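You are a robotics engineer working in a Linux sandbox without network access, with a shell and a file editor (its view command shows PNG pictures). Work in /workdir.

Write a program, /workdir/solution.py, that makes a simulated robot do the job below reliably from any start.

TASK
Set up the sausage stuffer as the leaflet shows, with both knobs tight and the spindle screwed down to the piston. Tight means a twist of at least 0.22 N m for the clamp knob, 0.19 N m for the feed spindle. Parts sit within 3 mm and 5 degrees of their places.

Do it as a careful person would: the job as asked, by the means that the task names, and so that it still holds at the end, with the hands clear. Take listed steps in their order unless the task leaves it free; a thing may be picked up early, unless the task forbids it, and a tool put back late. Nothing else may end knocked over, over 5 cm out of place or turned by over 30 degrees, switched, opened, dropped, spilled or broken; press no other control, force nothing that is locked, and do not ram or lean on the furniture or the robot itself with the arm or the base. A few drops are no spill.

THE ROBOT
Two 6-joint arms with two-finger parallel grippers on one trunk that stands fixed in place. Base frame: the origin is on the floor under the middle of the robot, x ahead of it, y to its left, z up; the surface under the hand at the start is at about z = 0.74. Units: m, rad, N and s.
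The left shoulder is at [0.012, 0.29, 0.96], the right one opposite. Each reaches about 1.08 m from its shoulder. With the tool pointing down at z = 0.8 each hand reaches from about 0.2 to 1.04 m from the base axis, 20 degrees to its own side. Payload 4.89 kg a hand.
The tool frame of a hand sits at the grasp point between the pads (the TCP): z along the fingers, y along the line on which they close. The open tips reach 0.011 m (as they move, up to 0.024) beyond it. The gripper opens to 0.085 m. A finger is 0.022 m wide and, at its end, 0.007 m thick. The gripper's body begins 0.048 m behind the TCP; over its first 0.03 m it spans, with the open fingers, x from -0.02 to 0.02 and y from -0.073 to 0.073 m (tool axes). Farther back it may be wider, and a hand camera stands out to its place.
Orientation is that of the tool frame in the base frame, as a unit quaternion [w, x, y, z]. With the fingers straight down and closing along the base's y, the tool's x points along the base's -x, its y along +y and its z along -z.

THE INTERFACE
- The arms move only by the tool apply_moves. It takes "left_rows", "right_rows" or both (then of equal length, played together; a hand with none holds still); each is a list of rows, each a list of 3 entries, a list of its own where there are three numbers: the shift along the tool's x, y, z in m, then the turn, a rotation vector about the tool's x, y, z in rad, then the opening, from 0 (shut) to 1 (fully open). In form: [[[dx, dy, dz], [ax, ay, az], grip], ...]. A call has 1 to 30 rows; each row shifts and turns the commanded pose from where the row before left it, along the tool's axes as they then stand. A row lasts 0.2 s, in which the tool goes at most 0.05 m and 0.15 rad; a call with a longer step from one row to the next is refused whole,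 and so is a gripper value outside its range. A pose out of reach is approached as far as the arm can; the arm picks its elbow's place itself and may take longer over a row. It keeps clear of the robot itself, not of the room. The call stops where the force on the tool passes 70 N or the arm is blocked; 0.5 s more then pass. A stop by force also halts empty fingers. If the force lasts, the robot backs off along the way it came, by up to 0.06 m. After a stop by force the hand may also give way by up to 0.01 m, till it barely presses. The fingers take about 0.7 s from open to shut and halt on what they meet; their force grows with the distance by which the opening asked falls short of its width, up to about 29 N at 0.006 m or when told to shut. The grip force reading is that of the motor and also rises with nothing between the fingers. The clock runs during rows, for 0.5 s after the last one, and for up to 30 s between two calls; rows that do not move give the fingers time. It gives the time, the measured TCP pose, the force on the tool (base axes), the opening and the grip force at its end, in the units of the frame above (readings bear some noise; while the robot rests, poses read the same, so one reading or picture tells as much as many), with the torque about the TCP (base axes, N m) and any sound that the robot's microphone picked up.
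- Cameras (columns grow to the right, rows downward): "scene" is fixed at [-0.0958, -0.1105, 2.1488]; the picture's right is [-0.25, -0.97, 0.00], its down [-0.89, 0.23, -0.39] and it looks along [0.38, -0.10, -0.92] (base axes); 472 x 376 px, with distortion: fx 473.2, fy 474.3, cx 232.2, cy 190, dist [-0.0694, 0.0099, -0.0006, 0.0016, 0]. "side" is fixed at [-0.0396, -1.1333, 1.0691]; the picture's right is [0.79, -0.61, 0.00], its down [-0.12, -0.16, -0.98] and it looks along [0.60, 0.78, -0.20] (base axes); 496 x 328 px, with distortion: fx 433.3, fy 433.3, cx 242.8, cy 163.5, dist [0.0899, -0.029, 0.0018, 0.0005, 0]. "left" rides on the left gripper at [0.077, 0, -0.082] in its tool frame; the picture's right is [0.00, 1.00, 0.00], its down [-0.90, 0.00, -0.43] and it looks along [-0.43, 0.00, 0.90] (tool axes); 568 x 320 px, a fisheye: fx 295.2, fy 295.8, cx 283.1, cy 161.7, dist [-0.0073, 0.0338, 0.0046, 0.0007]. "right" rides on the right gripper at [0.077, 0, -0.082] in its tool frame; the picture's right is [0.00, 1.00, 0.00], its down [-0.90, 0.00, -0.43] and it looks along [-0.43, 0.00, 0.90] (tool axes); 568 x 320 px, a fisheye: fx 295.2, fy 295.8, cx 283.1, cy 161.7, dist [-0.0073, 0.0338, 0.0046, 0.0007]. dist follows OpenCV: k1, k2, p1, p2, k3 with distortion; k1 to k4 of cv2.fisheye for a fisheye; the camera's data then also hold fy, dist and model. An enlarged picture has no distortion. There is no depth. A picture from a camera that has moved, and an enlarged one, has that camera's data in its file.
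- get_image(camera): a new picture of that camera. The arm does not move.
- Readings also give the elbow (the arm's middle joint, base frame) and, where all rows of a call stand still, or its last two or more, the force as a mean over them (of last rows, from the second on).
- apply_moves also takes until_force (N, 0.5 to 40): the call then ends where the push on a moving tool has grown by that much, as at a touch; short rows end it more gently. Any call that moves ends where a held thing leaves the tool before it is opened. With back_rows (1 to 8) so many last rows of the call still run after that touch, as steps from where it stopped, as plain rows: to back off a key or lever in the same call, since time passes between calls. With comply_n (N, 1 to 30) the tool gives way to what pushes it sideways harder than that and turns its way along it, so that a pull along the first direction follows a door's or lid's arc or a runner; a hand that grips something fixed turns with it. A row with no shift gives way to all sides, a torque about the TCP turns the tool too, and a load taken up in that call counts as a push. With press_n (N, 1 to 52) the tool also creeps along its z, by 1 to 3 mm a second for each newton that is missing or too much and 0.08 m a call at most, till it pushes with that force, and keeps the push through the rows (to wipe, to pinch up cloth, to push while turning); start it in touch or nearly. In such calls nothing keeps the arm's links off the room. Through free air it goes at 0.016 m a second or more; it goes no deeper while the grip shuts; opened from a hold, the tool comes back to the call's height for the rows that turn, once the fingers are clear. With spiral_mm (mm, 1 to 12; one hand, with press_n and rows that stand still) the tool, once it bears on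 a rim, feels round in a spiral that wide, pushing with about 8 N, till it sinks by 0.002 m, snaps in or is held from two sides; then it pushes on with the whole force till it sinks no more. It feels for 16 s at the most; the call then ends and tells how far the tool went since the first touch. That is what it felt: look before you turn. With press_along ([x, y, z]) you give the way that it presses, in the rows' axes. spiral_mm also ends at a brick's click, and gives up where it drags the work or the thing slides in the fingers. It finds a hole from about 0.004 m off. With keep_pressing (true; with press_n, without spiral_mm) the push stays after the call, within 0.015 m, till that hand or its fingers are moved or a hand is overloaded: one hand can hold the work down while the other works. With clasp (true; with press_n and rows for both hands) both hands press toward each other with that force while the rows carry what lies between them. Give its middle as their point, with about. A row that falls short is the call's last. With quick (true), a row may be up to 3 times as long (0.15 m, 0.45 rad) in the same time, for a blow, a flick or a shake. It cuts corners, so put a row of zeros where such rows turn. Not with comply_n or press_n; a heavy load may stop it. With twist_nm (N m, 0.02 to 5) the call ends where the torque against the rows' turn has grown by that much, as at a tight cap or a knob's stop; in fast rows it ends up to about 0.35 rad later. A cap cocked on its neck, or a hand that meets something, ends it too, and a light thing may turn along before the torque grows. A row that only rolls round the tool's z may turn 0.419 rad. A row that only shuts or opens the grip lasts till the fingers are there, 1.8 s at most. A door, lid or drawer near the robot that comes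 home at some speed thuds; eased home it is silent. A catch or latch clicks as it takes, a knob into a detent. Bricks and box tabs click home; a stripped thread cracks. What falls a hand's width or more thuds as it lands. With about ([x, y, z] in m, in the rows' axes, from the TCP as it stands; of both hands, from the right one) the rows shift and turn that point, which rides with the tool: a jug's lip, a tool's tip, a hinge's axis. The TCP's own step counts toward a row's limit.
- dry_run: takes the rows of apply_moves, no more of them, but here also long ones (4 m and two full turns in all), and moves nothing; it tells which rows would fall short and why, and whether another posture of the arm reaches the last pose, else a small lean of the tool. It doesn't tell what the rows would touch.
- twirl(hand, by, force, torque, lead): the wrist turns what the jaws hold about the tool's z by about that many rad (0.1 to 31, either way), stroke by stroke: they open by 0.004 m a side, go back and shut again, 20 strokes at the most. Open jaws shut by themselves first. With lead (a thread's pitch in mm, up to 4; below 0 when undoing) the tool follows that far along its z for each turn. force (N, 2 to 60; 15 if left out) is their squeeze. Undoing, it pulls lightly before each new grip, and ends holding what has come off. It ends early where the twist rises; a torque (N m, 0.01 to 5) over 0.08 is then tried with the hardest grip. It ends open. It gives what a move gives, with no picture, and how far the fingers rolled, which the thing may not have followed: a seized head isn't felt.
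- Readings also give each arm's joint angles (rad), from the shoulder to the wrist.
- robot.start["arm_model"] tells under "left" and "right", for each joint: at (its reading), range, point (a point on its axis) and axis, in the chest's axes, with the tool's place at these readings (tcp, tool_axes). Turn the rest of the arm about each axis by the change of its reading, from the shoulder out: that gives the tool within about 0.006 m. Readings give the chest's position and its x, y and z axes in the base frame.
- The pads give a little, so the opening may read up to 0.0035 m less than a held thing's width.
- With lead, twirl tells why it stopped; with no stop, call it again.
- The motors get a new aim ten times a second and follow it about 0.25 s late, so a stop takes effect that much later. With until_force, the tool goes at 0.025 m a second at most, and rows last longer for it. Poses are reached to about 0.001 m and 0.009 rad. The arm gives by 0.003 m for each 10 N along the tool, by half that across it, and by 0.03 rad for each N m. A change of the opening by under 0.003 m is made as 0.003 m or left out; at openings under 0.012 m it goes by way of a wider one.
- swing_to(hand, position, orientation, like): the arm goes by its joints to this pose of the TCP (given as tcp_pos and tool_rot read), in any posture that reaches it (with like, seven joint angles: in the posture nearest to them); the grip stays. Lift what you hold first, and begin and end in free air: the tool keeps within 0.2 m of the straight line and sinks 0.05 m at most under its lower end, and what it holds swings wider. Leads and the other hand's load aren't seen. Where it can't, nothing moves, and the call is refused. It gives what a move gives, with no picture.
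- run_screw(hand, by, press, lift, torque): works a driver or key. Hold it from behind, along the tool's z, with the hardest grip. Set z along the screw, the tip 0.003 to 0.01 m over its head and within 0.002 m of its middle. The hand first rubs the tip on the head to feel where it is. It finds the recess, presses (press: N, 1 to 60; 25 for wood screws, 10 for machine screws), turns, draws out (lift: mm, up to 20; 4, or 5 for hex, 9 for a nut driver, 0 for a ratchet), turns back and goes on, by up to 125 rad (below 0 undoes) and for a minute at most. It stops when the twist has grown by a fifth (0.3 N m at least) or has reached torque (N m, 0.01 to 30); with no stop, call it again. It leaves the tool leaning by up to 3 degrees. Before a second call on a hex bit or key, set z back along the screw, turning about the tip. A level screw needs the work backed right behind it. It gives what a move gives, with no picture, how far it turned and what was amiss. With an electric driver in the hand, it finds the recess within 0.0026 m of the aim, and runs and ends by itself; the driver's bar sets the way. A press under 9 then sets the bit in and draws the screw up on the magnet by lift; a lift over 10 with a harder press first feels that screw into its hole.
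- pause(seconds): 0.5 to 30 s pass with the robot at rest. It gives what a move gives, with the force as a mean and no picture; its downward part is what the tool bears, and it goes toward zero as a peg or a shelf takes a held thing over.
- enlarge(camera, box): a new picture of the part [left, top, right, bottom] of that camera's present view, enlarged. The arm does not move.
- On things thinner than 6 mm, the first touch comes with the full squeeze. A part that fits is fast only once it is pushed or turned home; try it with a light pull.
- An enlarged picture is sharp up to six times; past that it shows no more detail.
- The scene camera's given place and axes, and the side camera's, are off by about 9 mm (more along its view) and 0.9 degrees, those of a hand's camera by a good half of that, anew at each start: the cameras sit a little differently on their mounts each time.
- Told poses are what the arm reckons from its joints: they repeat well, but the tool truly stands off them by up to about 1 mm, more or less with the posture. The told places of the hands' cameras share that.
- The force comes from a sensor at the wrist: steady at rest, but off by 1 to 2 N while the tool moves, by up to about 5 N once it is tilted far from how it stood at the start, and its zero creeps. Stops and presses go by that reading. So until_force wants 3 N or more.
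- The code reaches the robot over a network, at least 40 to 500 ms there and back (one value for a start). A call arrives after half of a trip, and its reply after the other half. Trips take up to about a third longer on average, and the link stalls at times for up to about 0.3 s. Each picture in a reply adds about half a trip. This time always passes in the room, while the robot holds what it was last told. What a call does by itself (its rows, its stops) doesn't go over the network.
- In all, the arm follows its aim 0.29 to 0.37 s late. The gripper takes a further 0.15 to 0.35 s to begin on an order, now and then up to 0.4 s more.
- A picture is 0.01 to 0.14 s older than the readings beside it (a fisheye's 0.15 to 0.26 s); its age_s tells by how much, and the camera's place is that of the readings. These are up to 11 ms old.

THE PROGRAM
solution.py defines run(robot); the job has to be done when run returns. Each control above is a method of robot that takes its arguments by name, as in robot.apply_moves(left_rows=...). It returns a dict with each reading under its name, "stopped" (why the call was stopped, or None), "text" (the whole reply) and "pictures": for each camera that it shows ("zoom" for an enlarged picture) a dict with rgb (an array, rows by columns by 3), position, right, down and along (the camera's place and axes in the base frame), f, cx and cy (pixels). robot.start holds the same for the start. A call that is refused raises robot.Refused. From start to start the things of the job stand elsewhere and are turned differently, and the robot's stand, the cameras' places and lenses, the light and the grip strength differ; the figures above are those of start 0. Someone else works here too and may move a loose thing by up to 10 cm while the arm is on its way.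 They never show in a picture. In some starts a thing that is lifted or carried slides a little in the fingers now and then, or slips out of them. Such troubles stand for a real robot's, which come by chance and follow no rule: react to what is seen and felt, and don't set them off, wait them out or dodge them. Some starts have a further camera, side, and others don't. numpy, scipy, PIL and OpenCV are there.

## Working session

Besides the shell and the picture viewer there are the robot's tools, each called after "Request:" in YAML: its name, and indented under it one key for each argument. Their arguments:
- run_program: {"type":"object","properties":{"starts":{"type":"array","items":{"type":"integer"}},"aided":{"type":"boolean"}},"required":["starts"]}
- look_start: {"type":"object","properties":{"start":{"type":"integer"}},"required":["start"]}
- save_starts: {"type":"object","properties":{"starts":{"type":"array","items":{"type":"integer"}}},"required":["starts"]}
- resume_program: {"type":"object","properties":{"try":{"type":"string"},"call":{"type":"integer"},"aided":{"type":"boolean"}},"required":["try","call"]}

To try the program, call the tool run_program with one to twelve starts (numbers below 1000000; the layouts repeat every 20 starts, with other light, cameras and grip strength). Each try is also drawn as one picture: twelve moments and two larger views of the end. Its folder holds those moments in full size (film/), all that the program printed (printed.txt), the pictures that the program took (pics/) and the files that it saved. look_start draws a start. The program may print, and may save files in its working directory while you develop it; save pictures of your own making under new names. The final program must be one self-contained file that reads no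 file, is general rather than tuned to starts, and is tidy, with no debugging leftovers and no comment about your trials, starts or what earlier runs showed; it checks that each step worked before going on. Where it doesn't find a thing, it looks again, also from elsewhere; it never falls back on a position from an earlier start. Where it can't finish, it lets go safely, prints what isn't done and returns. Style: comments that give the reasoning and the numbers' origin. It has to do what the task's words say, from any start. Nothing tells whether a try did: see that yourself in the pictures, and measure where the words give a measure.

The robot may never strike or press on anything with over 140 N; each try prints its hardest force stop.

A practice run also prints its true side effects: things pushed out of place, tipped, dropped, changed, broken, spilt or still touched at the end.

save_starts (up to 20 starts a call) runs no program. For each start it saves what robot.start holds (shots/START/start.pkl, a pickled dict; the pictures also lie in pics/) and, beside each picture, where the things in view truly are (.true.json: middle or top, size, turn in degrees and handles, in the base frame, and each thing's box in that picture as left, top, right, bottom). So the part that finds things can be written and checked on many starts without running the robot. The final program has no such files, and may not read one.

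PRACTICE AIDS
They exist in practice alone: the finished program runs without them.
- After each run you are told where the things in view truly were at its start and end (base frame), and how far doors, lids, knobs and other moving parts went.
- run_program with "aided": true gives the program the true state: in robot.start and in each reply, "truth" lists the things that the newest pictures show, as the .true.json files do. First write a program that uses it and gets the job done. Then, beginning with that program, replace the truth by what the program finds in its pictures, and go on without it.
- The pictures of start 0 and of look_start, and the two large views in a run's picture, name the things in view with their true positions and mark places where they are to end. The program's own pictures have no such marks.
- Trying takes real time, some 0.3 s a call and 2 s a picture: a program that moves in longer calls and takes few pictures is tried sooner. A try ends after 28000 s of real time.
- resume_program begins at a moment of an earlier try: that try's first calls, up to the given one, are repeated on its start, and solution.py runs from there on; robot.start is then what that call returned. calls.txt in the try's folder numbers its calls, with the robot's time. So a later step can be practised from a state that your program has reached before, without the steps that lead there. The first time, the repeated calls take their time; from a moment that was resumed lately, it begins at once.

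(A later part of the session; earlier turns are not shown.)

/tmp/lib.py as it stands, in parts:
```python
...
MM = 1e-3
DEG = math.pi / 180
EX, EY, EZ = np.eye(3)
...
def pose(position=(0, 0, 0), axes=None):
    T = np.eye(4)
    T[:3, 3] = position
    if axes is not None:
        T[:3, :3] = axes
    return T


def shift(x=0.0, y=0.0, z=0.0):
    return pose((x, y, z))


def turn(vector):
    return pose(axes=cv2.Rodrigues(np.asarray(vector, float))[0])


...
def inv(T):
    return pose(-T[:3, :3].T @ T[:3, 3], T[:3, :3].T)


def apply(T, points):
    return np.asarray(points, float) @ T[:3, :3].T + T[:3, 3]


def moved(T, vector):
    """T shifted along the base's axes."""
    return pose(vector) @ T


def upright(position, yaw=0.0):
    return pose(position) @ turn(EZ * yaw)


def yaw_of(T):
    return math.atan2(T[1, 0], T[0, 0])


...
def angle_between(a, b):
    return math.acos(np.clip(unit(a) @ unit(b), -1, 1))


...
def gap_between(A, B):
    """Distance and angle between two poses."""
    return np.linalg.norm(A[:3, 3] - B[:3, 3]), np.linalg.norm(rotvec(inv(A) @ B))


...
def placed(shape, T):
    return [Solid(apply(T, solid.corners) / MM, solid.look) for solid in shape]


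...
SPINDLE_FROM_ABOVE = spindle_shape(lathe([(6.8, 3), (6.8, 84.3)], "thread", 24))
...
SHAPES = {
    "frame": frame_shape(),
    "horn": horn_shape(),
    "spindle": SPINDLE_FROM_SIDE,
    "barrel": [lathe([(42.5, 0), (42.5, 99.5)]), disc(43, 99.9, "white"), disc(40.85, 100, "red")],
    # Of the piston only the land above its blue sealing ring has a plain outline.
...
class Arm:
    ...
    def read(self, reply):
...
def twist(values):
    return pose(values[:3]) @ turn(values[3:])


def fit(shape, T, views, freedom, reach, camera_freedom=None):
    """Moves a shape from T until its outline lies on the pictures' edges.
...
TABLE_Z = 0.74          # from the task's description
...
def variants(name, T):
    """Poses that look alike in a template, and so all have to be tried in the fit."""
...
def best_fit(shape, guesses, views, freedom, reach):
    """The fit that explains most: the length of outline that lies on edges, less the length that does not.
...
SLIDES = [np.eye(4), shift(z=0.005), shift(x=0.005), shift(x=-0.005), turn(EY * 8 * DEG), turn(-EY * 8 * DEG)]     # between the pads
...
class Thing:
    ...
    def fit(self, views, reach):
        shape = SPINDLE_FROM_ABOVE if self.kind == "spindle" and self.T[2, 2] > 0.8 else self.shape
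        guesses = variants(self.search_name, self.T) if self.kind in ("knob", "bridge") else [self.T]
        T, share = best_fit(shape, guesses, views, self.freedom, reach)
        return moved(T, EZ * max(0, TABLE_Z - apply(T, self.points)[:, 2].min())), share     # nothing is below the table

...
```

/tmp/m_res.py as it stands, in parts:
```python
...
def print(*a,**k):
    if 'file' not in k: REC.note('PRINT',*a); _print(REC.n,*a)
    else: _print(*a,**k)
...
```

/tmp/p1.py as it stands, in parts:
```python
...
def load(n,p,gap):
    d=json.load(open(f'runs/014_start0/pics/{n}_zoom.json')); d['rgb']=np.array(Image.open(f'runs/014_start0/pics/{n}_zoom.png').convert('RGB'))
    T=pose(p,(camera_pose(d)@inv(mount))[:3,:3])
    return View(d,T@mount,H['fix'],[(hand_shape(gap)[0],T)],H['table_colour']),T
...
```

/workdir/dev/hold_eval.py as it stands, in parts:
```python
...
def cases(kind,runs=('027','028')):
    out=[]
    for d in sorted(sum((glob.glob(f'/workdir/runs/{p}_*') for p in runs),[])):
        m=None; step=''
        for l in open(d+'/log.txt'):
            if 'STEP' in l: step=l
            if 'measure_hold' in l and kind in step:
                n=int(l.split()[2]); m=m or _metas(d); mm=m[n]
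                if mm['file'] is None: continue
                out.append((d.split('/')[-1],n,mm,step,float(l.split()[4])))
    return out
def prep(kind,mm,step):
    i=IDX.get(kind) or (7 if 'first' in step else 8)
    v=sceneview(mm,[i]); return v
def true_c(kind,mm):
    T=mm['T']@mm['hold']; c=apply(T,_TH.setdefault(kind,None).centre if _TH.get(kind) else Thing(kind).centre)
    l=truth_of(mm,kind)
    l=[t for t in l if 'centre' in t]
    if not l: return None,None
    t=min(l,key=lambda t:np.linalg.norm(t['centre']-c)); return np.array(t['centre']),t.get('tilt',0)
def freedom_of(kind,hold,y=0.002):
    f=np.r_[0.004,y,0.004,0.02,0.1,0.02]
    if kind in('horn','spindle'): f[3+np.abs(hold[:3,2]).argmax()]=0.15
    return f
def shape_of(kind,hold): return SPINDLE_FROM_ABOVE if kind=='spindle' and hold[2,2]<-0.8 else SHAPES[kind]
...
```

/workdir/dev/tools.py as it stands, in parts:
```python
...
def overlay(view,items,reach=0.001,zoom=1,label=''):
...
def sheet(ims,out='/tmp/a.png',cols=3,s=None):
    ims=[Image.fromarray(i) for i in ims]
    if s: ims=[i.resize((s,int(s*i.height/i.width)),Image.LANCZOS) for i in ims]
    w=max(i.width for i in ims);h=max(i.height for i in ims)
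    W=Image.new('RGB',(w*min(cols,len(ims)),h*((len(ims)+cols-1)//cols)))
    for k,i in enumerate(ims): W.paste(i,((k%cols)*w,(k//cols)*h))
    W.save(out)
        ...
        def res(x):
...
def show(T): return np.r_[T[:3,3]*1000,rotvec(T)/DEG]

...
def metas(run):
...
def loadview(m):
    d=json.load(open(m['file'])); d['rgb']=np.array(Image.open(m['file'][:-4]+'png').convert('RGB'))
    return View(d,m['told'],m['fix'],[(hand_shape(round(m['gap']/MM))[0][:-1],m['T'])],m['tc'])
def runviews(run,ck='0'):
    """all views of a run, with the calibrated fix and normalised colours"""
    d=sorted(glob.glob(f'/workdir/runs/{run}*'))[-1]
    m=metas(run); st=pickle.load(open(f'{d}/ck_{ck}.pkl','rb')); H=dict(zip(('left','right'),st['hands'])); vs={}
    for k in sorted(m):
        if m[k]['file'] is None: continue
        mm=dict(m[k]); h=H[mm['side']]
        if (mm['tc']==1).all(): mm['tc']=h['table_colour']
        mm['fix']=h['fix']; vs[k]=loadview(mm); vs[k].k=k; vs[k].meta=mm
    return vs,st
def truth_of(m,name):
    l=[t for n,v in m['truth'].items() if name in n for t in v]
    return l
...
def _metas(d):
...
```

View /tmp/a.png

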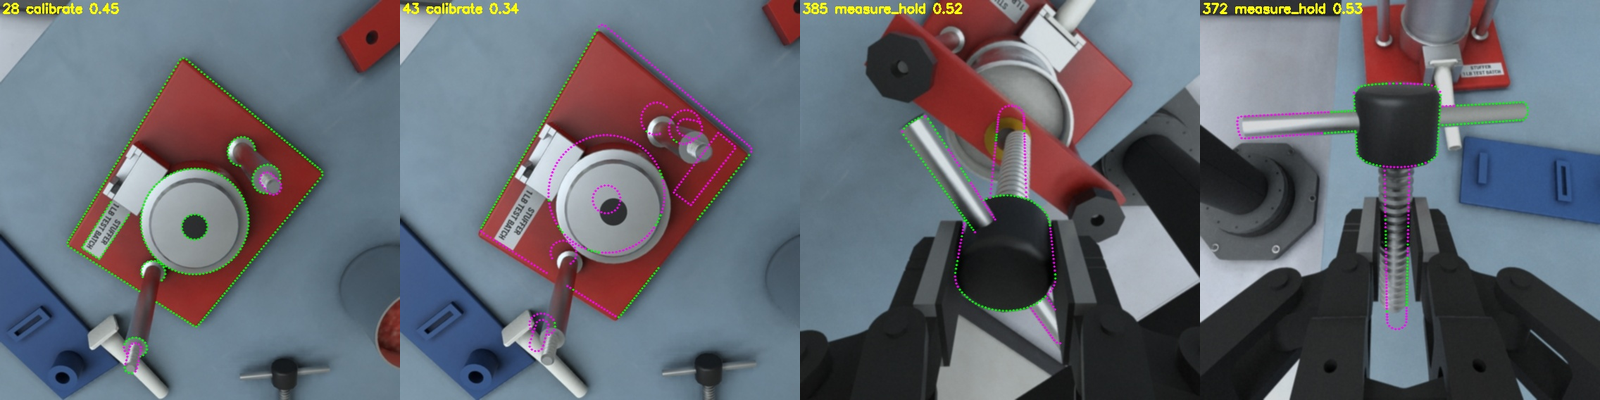

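```bash
cd /workdir && python - <<'E'
exec(open('/workdir/dev/tools.py').read())
m=metas('030_start46'); th=Thing('spindle')
for n in (365,372,385,396,403,572,575):
    if n in m:
        mm=m[n]; print(n,truth_of(mm,'spindle')[0], show(mm['hold']) if mm['hold'] is not None else None)
for k in (46,49):
  st=pickle.load(open(f'runs/030_start{k}/ck_0.pkl','rb')); print([show(h['fix']) for h in st['hands']])
E
grep -E "PRINT|measure_hold" runs/030_start46/log.txt | sed -n '/fit 47[0-9]/,$p' | awk 'NR%6==0' | cut -c1-100 | tail -16
```

```text
365 {'name': 'feed spindle', 'centre': [0.773, -0.08, 0.755], 'size': [0.1, 0.03, 0.108], 'yaw': -157.0, 'tilt': 90, 'foot_top_z': [0.729, 0.781]} [  0.      0.     29.169  35.116 176.541  -0.   ]
372 {'name': 'feed spindle', 'centre': [0.5, -0.239, 0.96], 'size': [0.1, 0.03, 0.108], 'yaw': -171.0, 'tilt': 44, 'foot_top_z': [0.904, 1.017]} [-52.161   0.636  17.413 -60.103  74.877 -59.925]
385 {'name': 'feed spindle', 'centre': [0.561, 0.056, 0.982], 'size': [0.1, 0.03, 0.108], 'yaw': -16.0, 'tilt': 4, 'foot_top_z': [0.926, 1.037]} [   0.224   -1.265  110.611 -173.812   46.449   -0.516]
396 {'name': 'feed spindle', 'centre': [0.555, 0.063, 0.982], 'size': [0.1, 0.03, 0.108], 'yaw': -10.0, 'tilt': 9, 'foot_top_z': [0.921, 1.043]} [ 20.539   2.096 109.47  171.997 -36.663 -15.311]
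403 {'name': 'feed spindle', 'centre': [0.555, 0.064, 0.982], 'size': [0.1, 0.03, 0.108], 'yaw': -10.0, 'tilt': 8, 'foot_top_z': [0.921, 1.043]} [ 21.422   2.707 109.162 171.565 -36.385 -15.9  ]
[array([ 2.35 , -1.015, 11.702, -0.273,  0.406,  0.23 ]), array([-2.034,  5.329,  1.62 ,  0.176,  0.407, -0.048])]
[array([  0.878,  -8.333, -12.584,   0.189,  -0.011,   0.116]), array([ 1.935,  1.306, 13.772,  0.379, -0.443, -0.475])]
   # fit 481 measure_hold 0.57 d [-0.01, -0.01, -0.39, -0.12, 1.41, 0.66]
   # fit 493 measure_hold 0.57 d [0.08, 0.04, 0.32, -0.07, -1.39, -0.63]
   # fit 513 measure_hold 0.58 d [0.13, -0.01, -0.27, 0.01, 0.64, 0.3]
   # fit 526 measure_hold 0.6 d [-0.24, 0.07, 0.63, -0.11, -1.6, -0.71]
   # fit 548 measure_hold 0.57 d [-0.24, 0.02, 0.24, 0.04, 0.26, -0.1]
   # fit 561 measure_hold 0.59 d [-0.02, -0.01, 0.01, -0.03, 0.06, 0.12]
   # fit 573 measure_hold 0.55 d [-0.31, -0.29, 0.03, -0.46, 1.02, 0.46]
   # fit 634 measure_hold 0.73 d [-0.04, 0.14, 0.13, 0.01, -0.01, -0.25]
```

```bash
cd /workdir && cat > /tmp/v.py <<'E'
exec(open('/workdir/dev/hold_eval.py').read().split("if __name__")[0])
kind='spindle'; ims=[]; seen={}
cs=[c for c in cases(kind,('030',)) if c[2]['hold'][2,2]<-0.8]
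cs=[c for c in cs if seen.setdefault(c[0],c[1])==c[1]]
for run,n,mm,step,sh in cs[:9]:
    if run[-2:] not in('46','44','49','31'): continue
    v=prep(kind,mm,step); sp=placed(SPINDLE_FROM_ABOVE,mm['hold']); T,s=fit(sp,mm['T'],[v],freedom_of(kind,mm['hold']),0.004)
    print(run,n,s,show(inv(mm['T'])@T))
    im=overlay(v,[(sp,T)],label=f'{run} {n} {s:.2f}'); ims.append(im[40:500,100:470])
sheet(ims,cols=4)
E
python /tmp/v.py
```

```text
030_start31 360 0.5732758620689655 [ 0.911  0.129 -0.452 -0.581  0.318 -1.424]
030_start31 360 0.5732758620689655 [ 0.911  0.129 -0.452 -0.581  0.318 -1.424]
030_start44 366 0.7056277056277056 [ 2.645  0.055 -1.286 -0.762  0.062  0.601]
030_start44 366 0.7056277056277056 [ 2.645  0.055 -1.286 -0.762  0.062  0.601]
```

```bash
cd /workdir && sed -i "s/out.append((d.split('\/')\[-1\],n,mm,step,float(l.split()\[4\])))/out+=[] if out and out[-1][1]==n else [(d.split('\/')[-1],n,mm,step,float(l.split()[4]))]/" dev/hold_eval.py && sed -i "s/cs\[:9\]/cs/" /tmp/v.py && python /tmp/v.py
```

```text
030_start31 360 0.5732758620689655 [ 0.911  0.129 -0.452 -0.581  0.318 -1.424]
030_start44 366 0.7056277056277056 [ 2.645  0.055 -1.286 -0.762  0.062  0.601]
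030_start46 385 0.6059322033898306 [ 1.629  0.539  1.198 -3.218  1.4   -0.123]
030_start49 428 0.6964285714285714 [ 1.385 -0.216 -0.865 -0.297 -0.526 -1.92 ]
```

View /tmp/a.png

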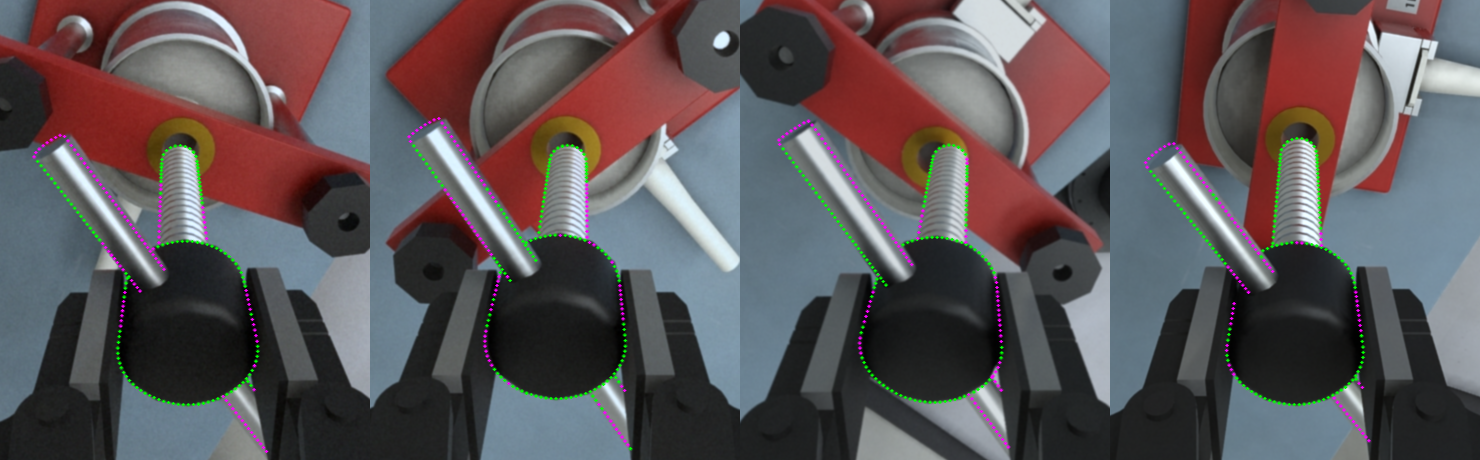

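```bash
cd /workdir && cat > /tmp/v.py <<'E'
exec(open('/workdir/dev/hold_eval.py').read().split("if __name__")[0])
np.set_printoptions(precision=2)
for kind,sel in (('spindle','screw'),('spindle','hub'),('barrel',''),('horn',''),('knob','')):
  th=Thing(kind); seen={}; res={}
  cs=[c for c in cases(kind,('027','028','030')) if kind!='spindle' or (c[2]['hold'][2,2]<-0.8)==(sel=='hub')]
  cs=[c for c in cs if seen.setdefault(c[0]+c[3],c[1])==c[1] and not (c[0]=='028_start31' and kind in('knob','spindle'))]
  for run,n,mm,step,sh in cs[:32]:
    v=prep(kind,mm,step); tc,tilt=true_c(kind,mm)
    if tc is None: continue
    for pn,P0 in (('asis',np.eye(4)),('slid',shift(z=-0.004)),('slid',turn(EY*6*DEG)@shift(x=0.002))):
        hold=P0@mm['hold']; sp=placed(shape_of(kind,hold),hold); f=freedom_of(kind,hold,0.0002 if kind=='barrel' else 0.002)
        for name in('none','single','multi'):
            T,s=(mm['T'],1) if name=='none' else best_fit(sp,[mm['T']@g for g in (SLIDES if name=='multi' else SLIDES[:1])],[v],f,0.004)
            P=(T if s>0.5 else mm['T'])@hold
            e=mm['T'][:3,:3].T@(apply(P,th.centre)-tc)/MM
            tl=angle_between(P[:3,2],EZ)/DEG
            res.setdefault(pn+' '+name,[]).append((s,*e,0 if kind=='horn' else tl-tilt))
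  for k in res:
    if kind!='spindle' and 'none' in k: continue
    x=np.array(res[k]); print(kind,sel,k,len(x),'share',np.median(x[:,0]).round(2),'rms',np.sqrt((x[:,1:]**2).mean(0)),'max',np.abs(x[:,1:]).max(0),'bad',(np.abs(x[:,1:4]).max(1)>2.2).sum(),flush=True)
E
cat > /tmp/c.py <<'E'
exec(open('/workdir/dev/tools.py').read())
rng=np.random.default_rng(0); shape=SHAPES['frame']; res={}
def joint(T,views,reach): return fit(shape,upright((*T[:2,3],TABLE_Z),yaw_of(T)),views,(0.02,0.02,1e-4,0.002,0.002,0.1),reach,camera_freedom=(0.008,)*3+(0.012,)*3)
W=(0.02,0.02,0.01,0.02,0.02,0.1)
def old(T0,views): return joint(fit(shape,T0,views[:1],W,0.012)[0],views,0.015)
def wide(T0,views):
    T=fit(shape,T0,views[:1],W,0.012)[0]
    T,s=joint(T,views,0.035); return joint(T,views,0.008)
def lin(T0,views):
    T=best_fit(shape,variants('frame',T0),views[:1],W,0.02)[0]
    seen=[fit(shape,T,[v],W,0.025)[0] for v in views]
    A=np.vstack([np.hstack([-v.T[:3,:3],np.eye(3)[:,:2]]) for v in views])
    x=np.linalg.lstsq(A,np.concatenate([S[:3,3]-TABLE_Z*EZ for S in seen]),rcond=None)[0]
    fx=views[0].fix@pose(x[:3])
    for v in views: v.fix=fx
    return joint(upright((*x[3:],0),yaw_of(T)),views,0.008)
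for d in sorted(glob.glob('/workdir/runs/030_*'))+sorted(glob.glob('/workdir/runs/027_*'))[:4]:
    m=_metas(d); st=pickle.load(open(d+'/ck_0.pkl','rb')); ks=sorted(m)
    ns=sorted({int(l.split()[2]) for l in open(d+'/log.txt') if ' calibrate ' in l})
    for n in (ns[0],ns[-1]):
        four=ks[ks.index(n)-3:ks.index(n)+1]; h=st['hands'][m[n]['side']=='right']
        for trial in range(2):
            err=np.eye(4) if trial==0 else h['fix']@twist(np.r_[rng.normal(0,0.010,3),rng.normal(0,0.01,3)])
            T0=moved(st['T'][0],np.r_[rng.normal(0,0.01,2),0])@turn(EZ*rng.normal(0,0.04))
            for f in (old,wide,lin):
                views=[loadview(m[k]) for k in four]
                for v in views: v.fix=err
                T,s=f(T0,views); e=np.linalg.norm((views[0].fix-h['fix'])[:3,3])/MM
                res.setdefault(f.__name__,[]).append((s,e))
for k,x in res.items(): x=np.array(x); print(k,len(x),'fail',(x[:,0]<0.5).sum(),'passed but wrong',x[(x[:,0]>=0.5)&(x[:,1]>1.5)].round(2).tolist(),'min good share',x[x[:,1]<1.5,0].min().round(2),'med err',np.median(x[:,1]).round(2))
E
export OMP_NUM_THREADS=1 OPENBLAS_NUM_THREADS=1; timeout 570 python /tmp/v.py > /tmp/h1.txt 2>&1 & timeout 570 python /tmp/c.py > /tmp/h2.txt 2>&1; wait; cat /tmp/h1.txt /tmp/h2.txt
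```

```text
spindle screw asis none 27 share 1.0 rms [0.37 0.56 1.14 0.94] max [0.7  1.02 2.38 1.74] bad 1
spindle screw asis single 27 share 0.42 rms [0.66 0.6  1.15 0.86] max [1.82 1.42 2.38 1.74] bad 1
spindle screw asis multi 27 share 0.42 rms [0.71 0.68 1.65 1.27] max [1.82 1.42 5.32 4.46] bad 3
spindle screw slid none 54 share 1.0 rms [2.75 0.56 3.63 4.45] max [4.48 1.02 6.38 7.74] bad 54
spindle screw slid single 54 share 0.41 rms [2.38 0.65 3.3  4.05] max [4.37 1.33 6.38 7.74] bad 43
spindle screw slid multi 54 share 0.43 rms [2.22 0.68 3.3  3.82] max [4.22 1.55 6.38 7.74] bad 40
spindle hub asis none 28 share 1.0 rms [1.04 1.1  1.99 1.11] max [2.28 2.81 5.76 3.48] bad 5
spindle hub asis single 28 share 0.7 rms [0.93 0.56 0.83 0.37] max [1.59 1.27 1.59 0.87] bad 0
spindle hub asis multi 28 share 0.73 rms [1.51 0.57 0.82 1.4 ] max [3.64 1.27 1.79 4.13] bad 4
spindle hub slid none 56 share 1.0 rms [5.58 1.1  4.13 3.71] max [9.82 2.81 9.76 6.52] bad 56
spindle hub slid single 56 share 0.71 rms [2.13 0.68 1.68 1.92] max [4.07 2.81 9.71 4.17] bad 22
spindle hub slid multi 56 share 0.72 rms [1.66 0.57 0.96 1.57] max [4.12 1.27 2.   4.24] bad 10
barrel  asis single 32 share 0.74 rms [0.8  1.25 1.37 0.56] max [1.76 2.44 2.59 0.99] bad 4
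barrel  asis multi 32 share 0.74 rms [0.8  1.26 1.39 0.57] max [1.76 2.44 2.67 0.99] bad 4
barrel  slid single 64 share 0.74 rms [0.79 1.26 2.01 0.57] max [1.76 2.47 9.09 0.99] bad 11
barrel  slid multi 64 share 0.74 rms [0.78 1.26 1.38 0.57] max [1.76 2.47 2.7  1.  ] bad 10
horn  asis single 32 share 0.89 rms [0.56 0.35 0.64 0.  ] max [1.24 0.97 1.08 0.  ] bad 0
horn  asis multi 32 share 0.89 rms [0.56 0.35 0.64 0.  ] max [1.24 0.97 1.08 0.  ] bad 0
horn  slid single 64 share 0.89 rms [1.18 0.37 0.76 0.  ] max [4.7  1.35 2.85 0.  ] bad 4
horn  slid multi 64 share 0.9 rms [0.55 0.35 0.62 0.  ] max [1.24 0.98 1.13 0.  ] bad 0
knob  asis single 32 share 0.94 rms [0.62 0.51 0.95 0.45] max [1.42 1.47 1.56 0.89] bad 0
knob  asis multi 32 share 0.96 rms [0.65 0.51 0.97 0.67] max [1.42 1.42 1.61 1.94] bad 0
knob  slid single 64 share 0.94 rms [0.52 0.5  1.29 0.79] max [1.28 1.42 8.35 1.92] bad 1
knob  slid multi 64 share 0.95 rms [0.55 0.5  0.79 0.91] max [1.28 1.42 1.48 2.43] bad 0
old 64 fail 15 passed but wrong [[0.5, 9.23]] min good share 0.9 med err 0.01
wide 64 fail 2 passed but wrong [] min good share 0.9 med err 0.02
lin 64 fail 9 passed but wrong [] min good share 0.61 med err 0.01
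```

```bash
cd /workdir && cat > /tmp/v.py <<'E'
exec(open('/workdir/dev/hold_eval.py').read().split("if __name__")[0])
kind='spindle'; ims=[]; seen={}; th=Thing(kind)
cs=[c for c in cases(kind,('027','028','030')) if c[2]['hold'][2,2]<-0.8]
cs=[c for c in cs if seen.setdefault(c[0],c[1])==c[1]]
for run,n,mm,step,sh in cs:
    v=prep(kind,mm,step); sp=placed(SPINDLE_FROM_ABOVE,mm['hold']); f=freedom_of(kind,mm['hold'])
    T,s=fit(sp,mm['T'],[v],f,0.004); T2,s2=best_fit(sp,[mm['T']@g for g in SLIDES],[v],f,0.004)
    if gap_between(T,T2)[1]>2*DEG and len(ims)<6:
        print(run,n,round(s,2),show(inv(mm['T'])@T),round(s2,2),show(inv(mm['T'])@T2))
        for P,x in((T,s),(T2,s2)): ims.append(overlay(v,[(sp,P)],label=f'{x:.2f}',zoom=2)[260:620,440:700])
sheet(ims,cols=6)
E
python /tmp/v.py
```

```text
027_start13 459 0.71 [ 1.97  -0.682  1.1   -0.053 -0.56   2.023] 0.75 [ 0.077 -0.745  1.847  0.047  3.6    4.034]
027_start4 390 0.68 [ 1.656  0.186  4.516 -0.36  -2.315  1.742] 0.71 [-0.891  0.407  5.872 -0.076  2.242  3.421]
028_start25 372 0.73 [-0.279 -0.173 -0.228 -1.47   0.483 -0.239] 0.74 [-1.954 -0.242  0.338 -1.515  4.546  1.513]
```

View /tmp/a.png

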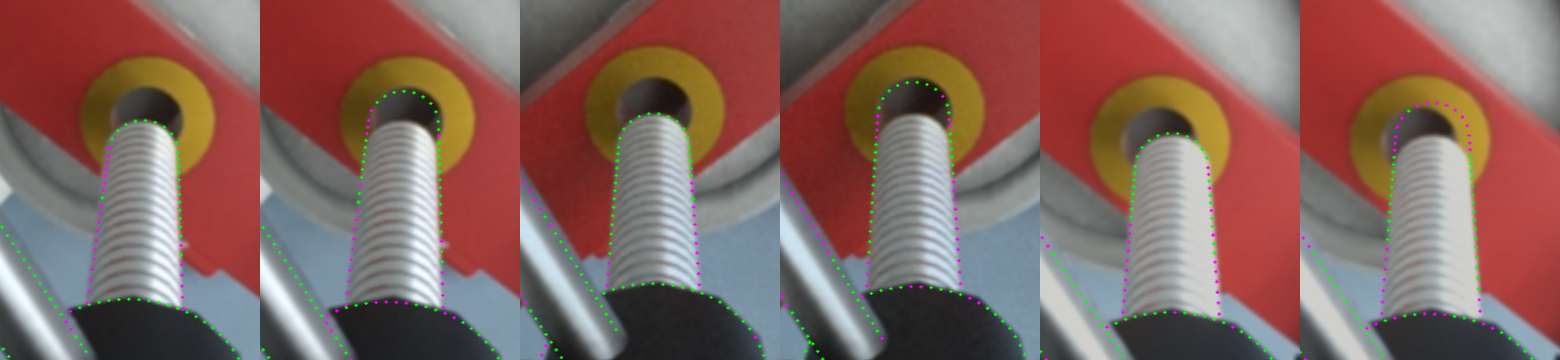

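```bash
cd /workdir && ls && wc -l src/*.py && cat b.sh && cat src/a_base.py src/b0_solid.py src/b1_models.py
```

```text
__pycache__
b.sh
dev
l.sh
mont.py
pics
runs
shots
solution.py
src
start0
   98 src/a_base.py
   68 src/b0_solid.py
   88 src/b1_models.py
  193 src/b_arm.py
   26 src/c_cam.py
  172 src/d_fit.py
  165 src/e_find.py
  222 src/f_scene.py
  180 src/g_job.py
  297 src/h_pick.py
  142 src/i_place.py
  103 src/j_screw.py
   80 src/k_run.py
 1834 total
#!/bin/bash
# build: b.sh [dev main]
cd /workdir
if [ -z "$1" ]; then cat src/*.py > solution.py; else cat src/*.py dev/rec.py "$@" > solution.py; fi
python3 -m py_compile solution.py && wc -l solution.py
import functools
import itertools
import math
from collections import namedtuple

import cv2
import numpy as np
from scipy.ndimage import map_coordinates
from scipy.spatial import ConvexHull
from scipy.spatial.transform import Rotation

MM = 1e-3
DEG = math.pi / 180
EX, EY, EZ = np.eye(3)


class Failed(Exception):
    """A try at a step went wrong; the text says how."""


# ----------------------------------------------------------------------------
# Poses (4x4 matrices)
# ----------------------------------------------------------------------------

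def unit(v):
    v = np.asarray(v, float)
    return v / np.maximum(np.linalg.norm(v, axis=-1, keepdims=True), 1e-12)


def pose(position=(0, 0, 0), axes=None):
    T = np.eye(4)
    T[:3, 3] = position
    if axes is not None:
        T[:3, :3] = axes
    return T


def shift(x=0.0, y=0.0, z=0.0):
    return pose((x, y, z))


def turn(vector):
    return pose(axes=cv2.Rodrigues(np.asarray(vector, float))[0])


def rotvec(T):
    return Rotation.from_matrix(T[:3, :3]).as_rotvec()


def inv(T):
    return pose(-T[:3, :3].T @ T[:3, 3], T[:3, :3].T)


def apply(T, points):
    return np.asarray(points, float) @ T[:3, :3].T + T[:3, 3]


def moved(T, vector):
    """T shifted along the base's axes."""
    return pose(vector) @ T


def upright(position, yaw=0.0):
    return pose(position) @ turn(EZ * yaw)


def yaw_of(T):
    return math.atan2(T[1, 0], T[0, 0])


def frame_from(position, z, x):
    """The pose with this z axis whose x axis is as near to x as can be."""
    z = unit(z)
    y = unit(np.cross(z, x))
    return pose(position, np.column_stack([np.cross(y, z), y, z]))


def tool_down(position, yaw):
    """Fingers straight down; yaw is the bearing of the side that carries the camera."""
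    return frame_from(position, -EZ, (math.cos(yaw), math.sin(yaw), 0))


def angle_between(a, b):
    return math.acos(np.clip(unit(a) @ unit(b), -1, 1))


def swing(a, b):
    """Rotation vector of the shortest turn from direction a to direction b."""
    return unit(np.cross(a, b)) * angle_between(a, b)


def wrap(angle, period=2 * math.pi):
    return (angle + period / 2) % period - period / 2


def gap_between(A, B):
    """Distance and angle between two poses."""
    return np.linalg.norm(A[:3, 3] - B[:3, 3]), np.linalg.norm(rotvec(inv(A) @ B))


# ----------------------------------------------------------------------------
# Shapes. Everything is a list of convex solids; the same solids give the
# outlines to fit, tell what hides what, and keep the hands clear of things.
# ----------------------------------------------------------------------------

SKIN = 0.7 * MM         # a point that lies no deeper in a solid than this still counts as seen


class Solid:
    """A convex piece. `look` names the contrast at its outline (see CONTRAST); None means it is not fitted."""

    def __init__(self, corners_mm, look=None):
        self.corners = np.array(corners_mm, float) * MM
        self.look = look
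        self.planes = np.unique(ConvexHull(self.corners).equations.round(7), axis=0)
        self.middle = self.corners.mean(0)
        self.radius = np.linalg.norm(self.corners - self.middle, axis=1).max()

    def distance(self, points):
        """A lower bound of each point's distance from the solid; negative inside."""
        return (points @ self.planes[:, :3].T + self.planes[:, 3]).max(1)

    def entry(self, eye, points):
        """Where the rays from the eye to the points enter the solid (1 is at the point); inf if they miss it."""
        height = self.planes[:, :3] @ eye + self.planes[:, 3]
        rate = (points - eye) @ self.planes[:, :3].T
        crossing = -height / np.where(np.abs(rate) < 1e-12, 1e-12, rate)
        near = np.where(rate < 0, crossing, -np.inf).max(1)
        far = np.where(rate >= 0, crossing, np.inf).min(1)
        return np.where((near < far) & (far > 0), near, np.inf)


def entries(eye, points, scene):
    """How far behind each point (m) its ray enters the solids of the (shape, pose) pairs: a row for each solid."""
    rows = []
    for shape, T in scene:
        there = apply(inv(T), np.vstack([eye, points]))
        rows += [solid.entry(there[0], there[1:]) for solid in shape]
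    return (np.reshape(rows, (len(rows), len(points))) - 1) * np.linalg.norm(points - eye, axis=1)


def in_sight(eye, points, hiders):
    return (entries(eye, points, hiders) > -SKIN).all(0)


def placed(shape, T):
    return [Solid(apply(T, solid.corners) / MM, solid.look) for solid in shape]


def box(x, y, z, look=None):
    return Solid(list(itertools.product(x, y, z)), look)


def rings(profile, sides=40, at=(0, 0)):
    """Corners of a body of revolution about z, from (radius, z) pairs."""
    a = np.arange(sides) * 2 * math.pi / sides
    return np.vstack([np.column_stack([at[0] + r * np.cos(a), at[1] + r * np.sin(a), np.full(sides, z)]) for r, z in profile])


def lathe(profile, look=None, sides=40, at=(0, 0)):
    return Solid(rings(profile, sides, at), look)


def disc(radius, z, look, at=(0, 0)):
    """A round mark or a hole's mouth, lying on a face at height z."""
    return lathe([(radius, z), (radius, z + 0.05)], look, at=at)


# The parts' measures (mm) come from enlarged pictures taken from several sides.

# Frame: origin on the table under the seat's axis, x along the posts, the outlet toward -y.
PLATE_TOP, SEAT_TOP, SHOULDER, STUD_TOP, POST_X = 15, 51, 162, 188, 70
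SLOT_Y, SLOT_TOP = -72.1, 50    # middle of the outlet's slot, which is 37.6 x 5.1 mm


def frame_shape():
    bevel = [(0, 1, 1), (1, 0, 1), (1, 1, 0), (0.3, 1, 0.3), (1, 0.3, 0.3), (0.3, 0.3, 1), (0.42, 0.42, 0.42)]
    plate = [(sx * (99.6 - 3.4 * u), -4.95 + sy * (79.6 - 3.4 * v), 9.2 + sz * (5.8 - 3.4 * w))
             for sx, sy, sz in itertools.product((-1, 1), repeat=3) for u, v, w in bevel]
    shape = [Solid(plate, "red"),
             box((32, 92), (-70.1, -50.1), (PLATE_TOP, PLATE_TOP + 0.1), "bright"),     # label
             lathe([(46.5, PLATE_TOP), (46.5, SEAT_TOP - 0.3)]),
             disc(46.85, SEAT_TOP + 0.2, "bright"),
             lathe([(39, SEAT_TOP + 0.4), (39, 57), (36, 59.8)]),                        # spigot inside the barrel
             disc(10.9, 59.9, "dark"),
             box((-24, 24), (-79, -44), (PLATE_TOP, SLOT_TOP))]                          # outlet
    for at in ((POST_X, 0), (-POST_X, 0)):
        shape += [disc(12, 20.8, "bright", at),
                  lathe([(7.8, 21), (7.8, SHOULDER - 0.6)], sides=16, at=at),
                  disc(8, SHOULDER - 0.3, "white", at),
                  lathe([(3.9, SHOULDER), (3.9, STUD_TOP - 1.5), (2.9, STUD_TOP - 0.5)], "steel", 16, at)]
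    return shape


def horn_shape():
    """Origin in the middle of the flange's back, z toward the tip."""
    flange = [(sx * a, sy * b, z) for sx in (-1, 1) for sy in (-1, 1) for a, b in ((18, 15), (15, 18)) for z in (0, 3.6)]
    return [Solid(flange, "white"), lathe([(11.7, 3.6), (8.5, 53)], "white"), lathe([(8.5, 53), (8.05, 112)], "white")]


def spindle_shape(screw):
    """Origin at the screw's tip, z toward the hub, x along the handle."""
    bar = rings([(3.4, 0)], 16)[:, :2]
    return [lathe([(13.5, 84.3), (14.5, 85.3), (14.5, 106), (12.8, 107.8)], "black"), screw,
            *(Solid([(side * x, y, 97.2 + z) for x in (13.5, 50) for y, z in bar], "steel") for side in (-1, 1))]


# From the side the thread mirrors the table and only its core shows. From above its crests make the outline.
SPINDLE_FROM_SIDE = spindle_shape(lathe([(4.6, 0.6), (4.6, 84.3)], "steel", 24))
SPINDLE_FROM_ABOVE = spindle_shape(lathe([(6.8, 3), (6.8, 84.3)], "thread", 24))

# The other parts have their origins in the middle of their undersides.
SHAPES = {
    "frame": frame_shape(),
    "horn": horn_shape(),
    "spindle": SPINDLE_FROM_SIDE,
    "barrel": [lathe([(42.5, 0), (42.5, 99.5)]), disc(43, 99.9, "white"), disc(40.85, 100, "red")],
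    # Of the piston only the land above its blue sealing ring has a plain outline.
    "piston": [lathe([(39, 9.9), (39, 15), (38, 16)], "white"), lathe([(37, 0), (39, 2), (39, 9.4)]),
               lathe([(13, 16), (13, 31), (12, 32)])],
    "bridge": [box((-88, 88), (-17, 17), (0.3, 13.7), "red"), disc(14.1, 14.3, "brass"), disc(7.45, 14.5, "bore"),
               disc(7.5, 0.15, "hole"), *(disc(4.75, z, "hole", (x, 0)) for x in (POST_X, -POST_X) for z in (0.15, 13.8))],
    "knob": [lathe([(17.05, 7.7), (17.05, 20)], "black", 8), lathe([(9, 0), (9, 7.7)], "brass", 24), disc(4.2, -0.1, "bore")],
    "board": [box((-109.3, 109.3), (-44.5, 44.5), (0, 8), "blue"), box((-89, -81), (-20, 20), (8, 20)),
              box((4, 20), (-25, 25), (8, 16)), lathe([(16, 8), (16, 37.4)], sides=16, at=(75, 0)), disc(7.5, 37.6, "dark", (75, 0))],
    # What has to be clear, in the frame's axes: its plate, the horn in its slot and whatever that would overhang
    # (all but the flat of the board), the fingers on the horn, and their links.
    "work space": [box((-100, 100), (-85, 75), (0, 100)), box((-14, 14), (-186, -85), (13, 100)),
                   box((-32, 32), (-135, -95), (20, 100)), box((-62, 62), (-140, -85), (60, 100))],
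    "leaflet": [Solid([(x, y, z) for y in (-210, 210) for x, z in ((0, 0), (124, 265), (126, 265), (193, 0))])],
}

KNOB_HEAD = 13.85      # height of the middle of the knob's head, which is 31.4 across its flats

# What a thing hides, where that differs from its shape: one can look into the barrel, and parts lie on the board.
HIDING = {"barrel": [Solid(rings([(r, z) for r in (41, 43) for z in (0, 100)], 16).reshape(4, 16, 3)[:, [k - 1, k]].reshape(8, 3))
                     for k in range(16)],
          "board": []}


def fingertips(gap):
    """How far the tips reach beyond the TCP: 24 mm when shut and 11 mm when open, on the arc of 57 mm links."""
    return -0.033 + math.sqrt(0.057 ** 2 - (gap / 2 - 0.006) ** 2)


def hand_boxes(gap):
    """The gripper as boxes in the tool's axes (mm): pad, carrier and links of each finger, then body and camera."""
    tip, half = fingertips(gap) / MM, gap / 2 / MM
    boxes = []
    for side in (-1, 1):
        boxes += [((-11, 11), (side * half, side * (half + 7)), (tip - 10, tip)),
                  ((-11, 11), (side * half, side * (half + 12)), (tip - 38, tip - 9)),
                  ((-19, 19), (side * min(half, 20), side * min(half + 42, 73)), (-78, tip - 38))]
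    return boxes + [((-38, 38), (-45, 45), (-145, -72)), ((38, 104), (-22, 22), (-135, -76))]
```

```bash
cd /workdir && cat src/b_arm.py src/c_cam.py
```

```text
# ----------------------------------------------------------------------------
# Arms
# ----------------------------------------------------------------------------

MAX_GAP = 0.085
ROW_TURN = 0.14         # rad a row; the interface allows 0.15
ROW_ROLL = 0.40         # rad a row about the tool's z alone; it allows 0.419
JOINT_MARGIN = 0.02     # rad kept from the ends of the joints' ranges


class Kinematics:
    """The arm's joints, from robot.start["arm_model"], to tell beforehand what is in reach."""

    def __init__(self, model, chest):
        self.used = [i for i, (low, high) in enumerate(model["range"]) if high > low]
        self.at = np.array(model["at"])[self.used]
        self.low, self.high = (np.array(model["range"])[self.used] + (JOINT_MARGIN, -JOINT_MARGIN)).T
        self.points = apply(chest, np.array(model["point"])[self.used])
        self.axes = unit(np.array(model["axis"])[self.used]) @ chest[:3, :3].T
        x, _, z = np.array(model["tool_axes"])
        self.tool = chest @ frame_from(model["tcp"], z, x)

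    def roll(self, q):
        """The last joint's angle, counted about the tool's z (one arm's readings are mirrored)."""
        return q[5] * np.sign(self.axes[5] @ self.tool[:3, 2])

    def forward(self, q):
        """The tool's pose, and a point and the direction of each joint's axis."""
        T, points, axes = np.eye(4), [], []
        for point, axis, angle in zip(self.points, self.axes, q - self.at):
            points.append(T[:3, :3] @ point + T[:3, 3])
            axes.append(T[:3, :3] @ axis)
            step = turn(axis * angle)
            step[:3, 3] = point - step[:3, :3] @ point
            T = T @ step
        return T @ self.tool, np.array(points), np.array(axes)

    def solve(self, goal, q):
        """Joint angles near q that reach the goal, or None."""
        q = np.array(q, float)
        for _ in range(30):
            T, points, axes = self.forward(q)
            miss = np.r_[goal[:3, 3] - T[:3, 3], cv2.Rodrigues(goal[:3, :3] @ T[:3, :3].T)[0].ravel()]
            if np.abs(miss).max() < 1e-3:
                return q
            J = np.vstack([np.cross(axes, T[:3, 3] - points).T, axes.T])
            step = np.linalg.solve(J.T @ J + 1e-4 * np.eye(6), J.T @ miss)
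            q += step / max(1.0, np.abs(step).max() / 0.5)
        return None

    def allowed(self, q):
        """Inside the ranges, with the elbow bent and the wrist's axes well apart."""
        return q is not None and (q > self.low).all() and (q < self.high).all() and q[2] > 0.12 and abs(math.sin(q[4])) > 0.3

    def posture(self, goal):
        """Joint angles at the goal, in the same posture as at the start; None if it is out of reach."""
        q = self.at
        for T in between(self.tool, goal, roll_between(self.tool, goal), (0.35, 0.7, 1)):
            found = self.solve(T, q)
            q = q if found is None else found
        if found is not None:
            found[5] = wrap(found[5])
        return found if self.allowed(found) else None

    def follow(self, poses, q):
        """Joint angles at the end of a path, or None if some pose of it is out of reach."""
        for T in poses:
            q = self.solve(T, q)
            if not self.allowed(q):
                return None
        return q


def between(A, B, roll, fractions):
    """Poses on the straight way from A to B: the tool's z swings the short way while the tool rolls by `roll`."""
    lean = swing(A[:3, 2], B[:3, 2])
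    return [pose(A[:3, 3] + s * (B[:3, 3] - A[:3, 3]), (turn(lean * s) @ A @ turn(EZ * roll * s))[:3, :3])
            for s in fractions]


def roll_between(A, B):
    return yaw_of(inv(turn(swing(A[:3, 2], B[:3, 2])) @ A) @ B)


class Arm:
    def __init__(self, robot, side):
        start = robot.start
        self.robot, self.side = robot, side
        chest = pose(start["chest position"], np.array(start["chest axes"]).T)
        self.joints = Kinematics(start["arm_model"][side], chest)
        self.grip = 1.0
        self.read(start)

    def read(self, reply):
        def value(name):
            return np.array(reply[f"{self.side}_{name}"], float)

        self.T = pose(value("tcp_pos"), Rotation.from_quat(np.roll(value("tool_rot"), -1)).as_matrix())
        self.q = value("joint angles")[self.joints.used]
        self.force = value("mean force" if f"{self.side}_mean force" in reply else "contact_force")
        self.torque = value("torque")
        self.gap = float(value("finger_gap"))
        self.stopped = reply.get("stopped")
        self.aim = self.T       # the commanded pose, as far as it is known
        self.reply = reply
        return reply

    @property
    def position(self):
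        return self.T[:3, 3].copy()

    @property
    def roll(self):
        return self.joints.roll(self.q)

    def route(self, start, goal, q):
        """The roll with which a straight move reaches the goal, and the joints there; None if none does."""
        short = roll_between(start, goal)
        for roll in sorted((short, short - 2 * math.pi, short + 2 * math.pi), key=abs):
            span = max(gap_between(start, goal)[0] / 0.15, angle_between(start[:3, 2], goal[:3, 2]) / 0.4, abs(roll) / 1.5)
            end = self.joints.follow(between(start, goal, roll, np.linspace(0, 1, int(span) + 2)[1:]), q)
            if end is not None:
                return roll, end
        return None

    def path(self, goals, speed=0.04):
        """One pose a row on straight legs through the goals, each begun and ended gently; None if out of reach."""
        poses, start, q = [], self.aim, self.q
        for goal in goals:
            route = self.route(start, goal, q)
            if route is None:
                return None
            roll, q = route
            angle = math.hypot(roll, angle_between(start[:3, 2], goal[:3, 2]))
            count = math.ceil(max(gap_between(start, goal)[0] / speed, angle / ROW_TURN))
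            steps = np.r_[1 / 3, 2 / 3, np.ones(count - 1), 2 / 3, 1 / 3] if count > 1 else np.ones(1)
            poses += between(start, goal, roll, np.cumsum(steps) / steps.sum())
            start = goal
        return poses

    def row(self, step=np.eye(4)):
        return [[float(v) for v in step[:3, 3]], [float(v) for v in rotvec(step)], float(self.grip)]

    def rows_through(self, poses):
        return [self.row(inv(A) @ B) for A, B in zip([self.aim] + poses, poses)]

    def confirms(self, poses):
        """Whether the robot, which also knows its body and its other arm, can follow these poses."""
        rows = self.rows_through(poses[::-math.ceil(len(poses) / 30)][::-1])
        try:
            return "fall short" not in self.robot.dry_run(**{f"{self.side}_rows": rows})["text"]
        except self.robot.Refused:
            return False

    def play(self, rows, **options):
        """Runs rows, 30 to a call, until one call is stopped."""
        for first in range(0, len(rows), 30):
            before = aim = self.aim
            for step, angle, _ in rows[first:first + 30]:
                aim = aim @ pose(step) @ turn(angle)
            self.read(self.robot.apply_moves(**{f"{self.side}_rows": rows[first:first + 30]}, **options))
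            if self.stopped:
                break
            # The joints stick up to 1 mm from their aim. After a short move the sum of the rows therefore tells
            # the commanded pose better than the reading does, which then counts for a third.
            miss = inv(aim) @ self.T
            if gap_between(before, aim)[0] < 0.06 and gap_between(aim, self.T)[0] < 0.002:
                self.aim = aim @ pose(miss[:3, 3] / 3) @ turn(rotvec(miss) / 3)

    def move(self, *goals, speed=0.04, rest=1, **options):
        """Straight moves at `speed` m a row, then a rest of some rows."""
        poses = self.path(goals, speed)
        if poses is None:
            raise Failed(f"the {self.side} hand cannot reach {np.round(goals[-1][:3, 3], 3)}")
        self.play(self.rows_through(poses) + [self.row()] * rest, **options)

    def settle(self, goal, point, tolerance=0.35 * MM):
        """Moves to the goal, and hops there anew until a point of the tool (its own axes) is right, seen from above."""
        self.move(goal, speed=0.01, rest=2)
        for _ in range(4):
            if np.linalg.norm((apply(self.T, point) - apply(goal, point))[:2]) < tolerance:
                break
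            self.move(moved(goal, 0.004 * EZ), goal, speed=0.004, rest=2)

    def aim_gap(self, gap):
        """Sets the opening for the rows to come; 0 is the full grip."""
        self.grip = float(np.clip(gap / MAX_GAP, 0, 1))

    def set_gap(self, gap):
        self.aim_gap(gap)
        self.play([self.row()] * 3)


# ----------------------------------------------------------------------------
# Pictures
# ----------------------------------------------------------------------------

def camera_pose(picture):
    return frame_from(picture["position"], picture["along"], picture["right"])


def lens_pixels(picture, rays):
    """Pixels of rays (camera axes) in a plain picture, through its lens's distortion."""
    x, y, z = np.asarray(rays, float).T
    k = picture["dist"]
    if picture["model"] == "fisheye":
        r = np.maximum(np.hypot(x, y), 1e-9)
        a = np.arctan2(r, z)
        scale = a * (1 + k[0] * a ** 2 + k[1] * a ** 4 + k[2] * a ** 6 + k[3] * a ** 8) / r
        u, v = x * scale, y * scale
    else:
        x, y = x / z, y / z
        r2 = x * x + y * y
        scale = 1 + k[0] * r2 + k[1] * r2 ** 2 + k[4] * r2 ** 3
        u = x * scale + 2 * k[2] * x * y + k[3] * (r2 + 2 * x * x)
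        v = y * scale + k[2] * (r2 + 2 * y * y) + 2 * k[3] * x * y
    return np.column_stack([picture["f"] * u + picture["cx"], picture["fy"] * v + picture["cy"]])
```

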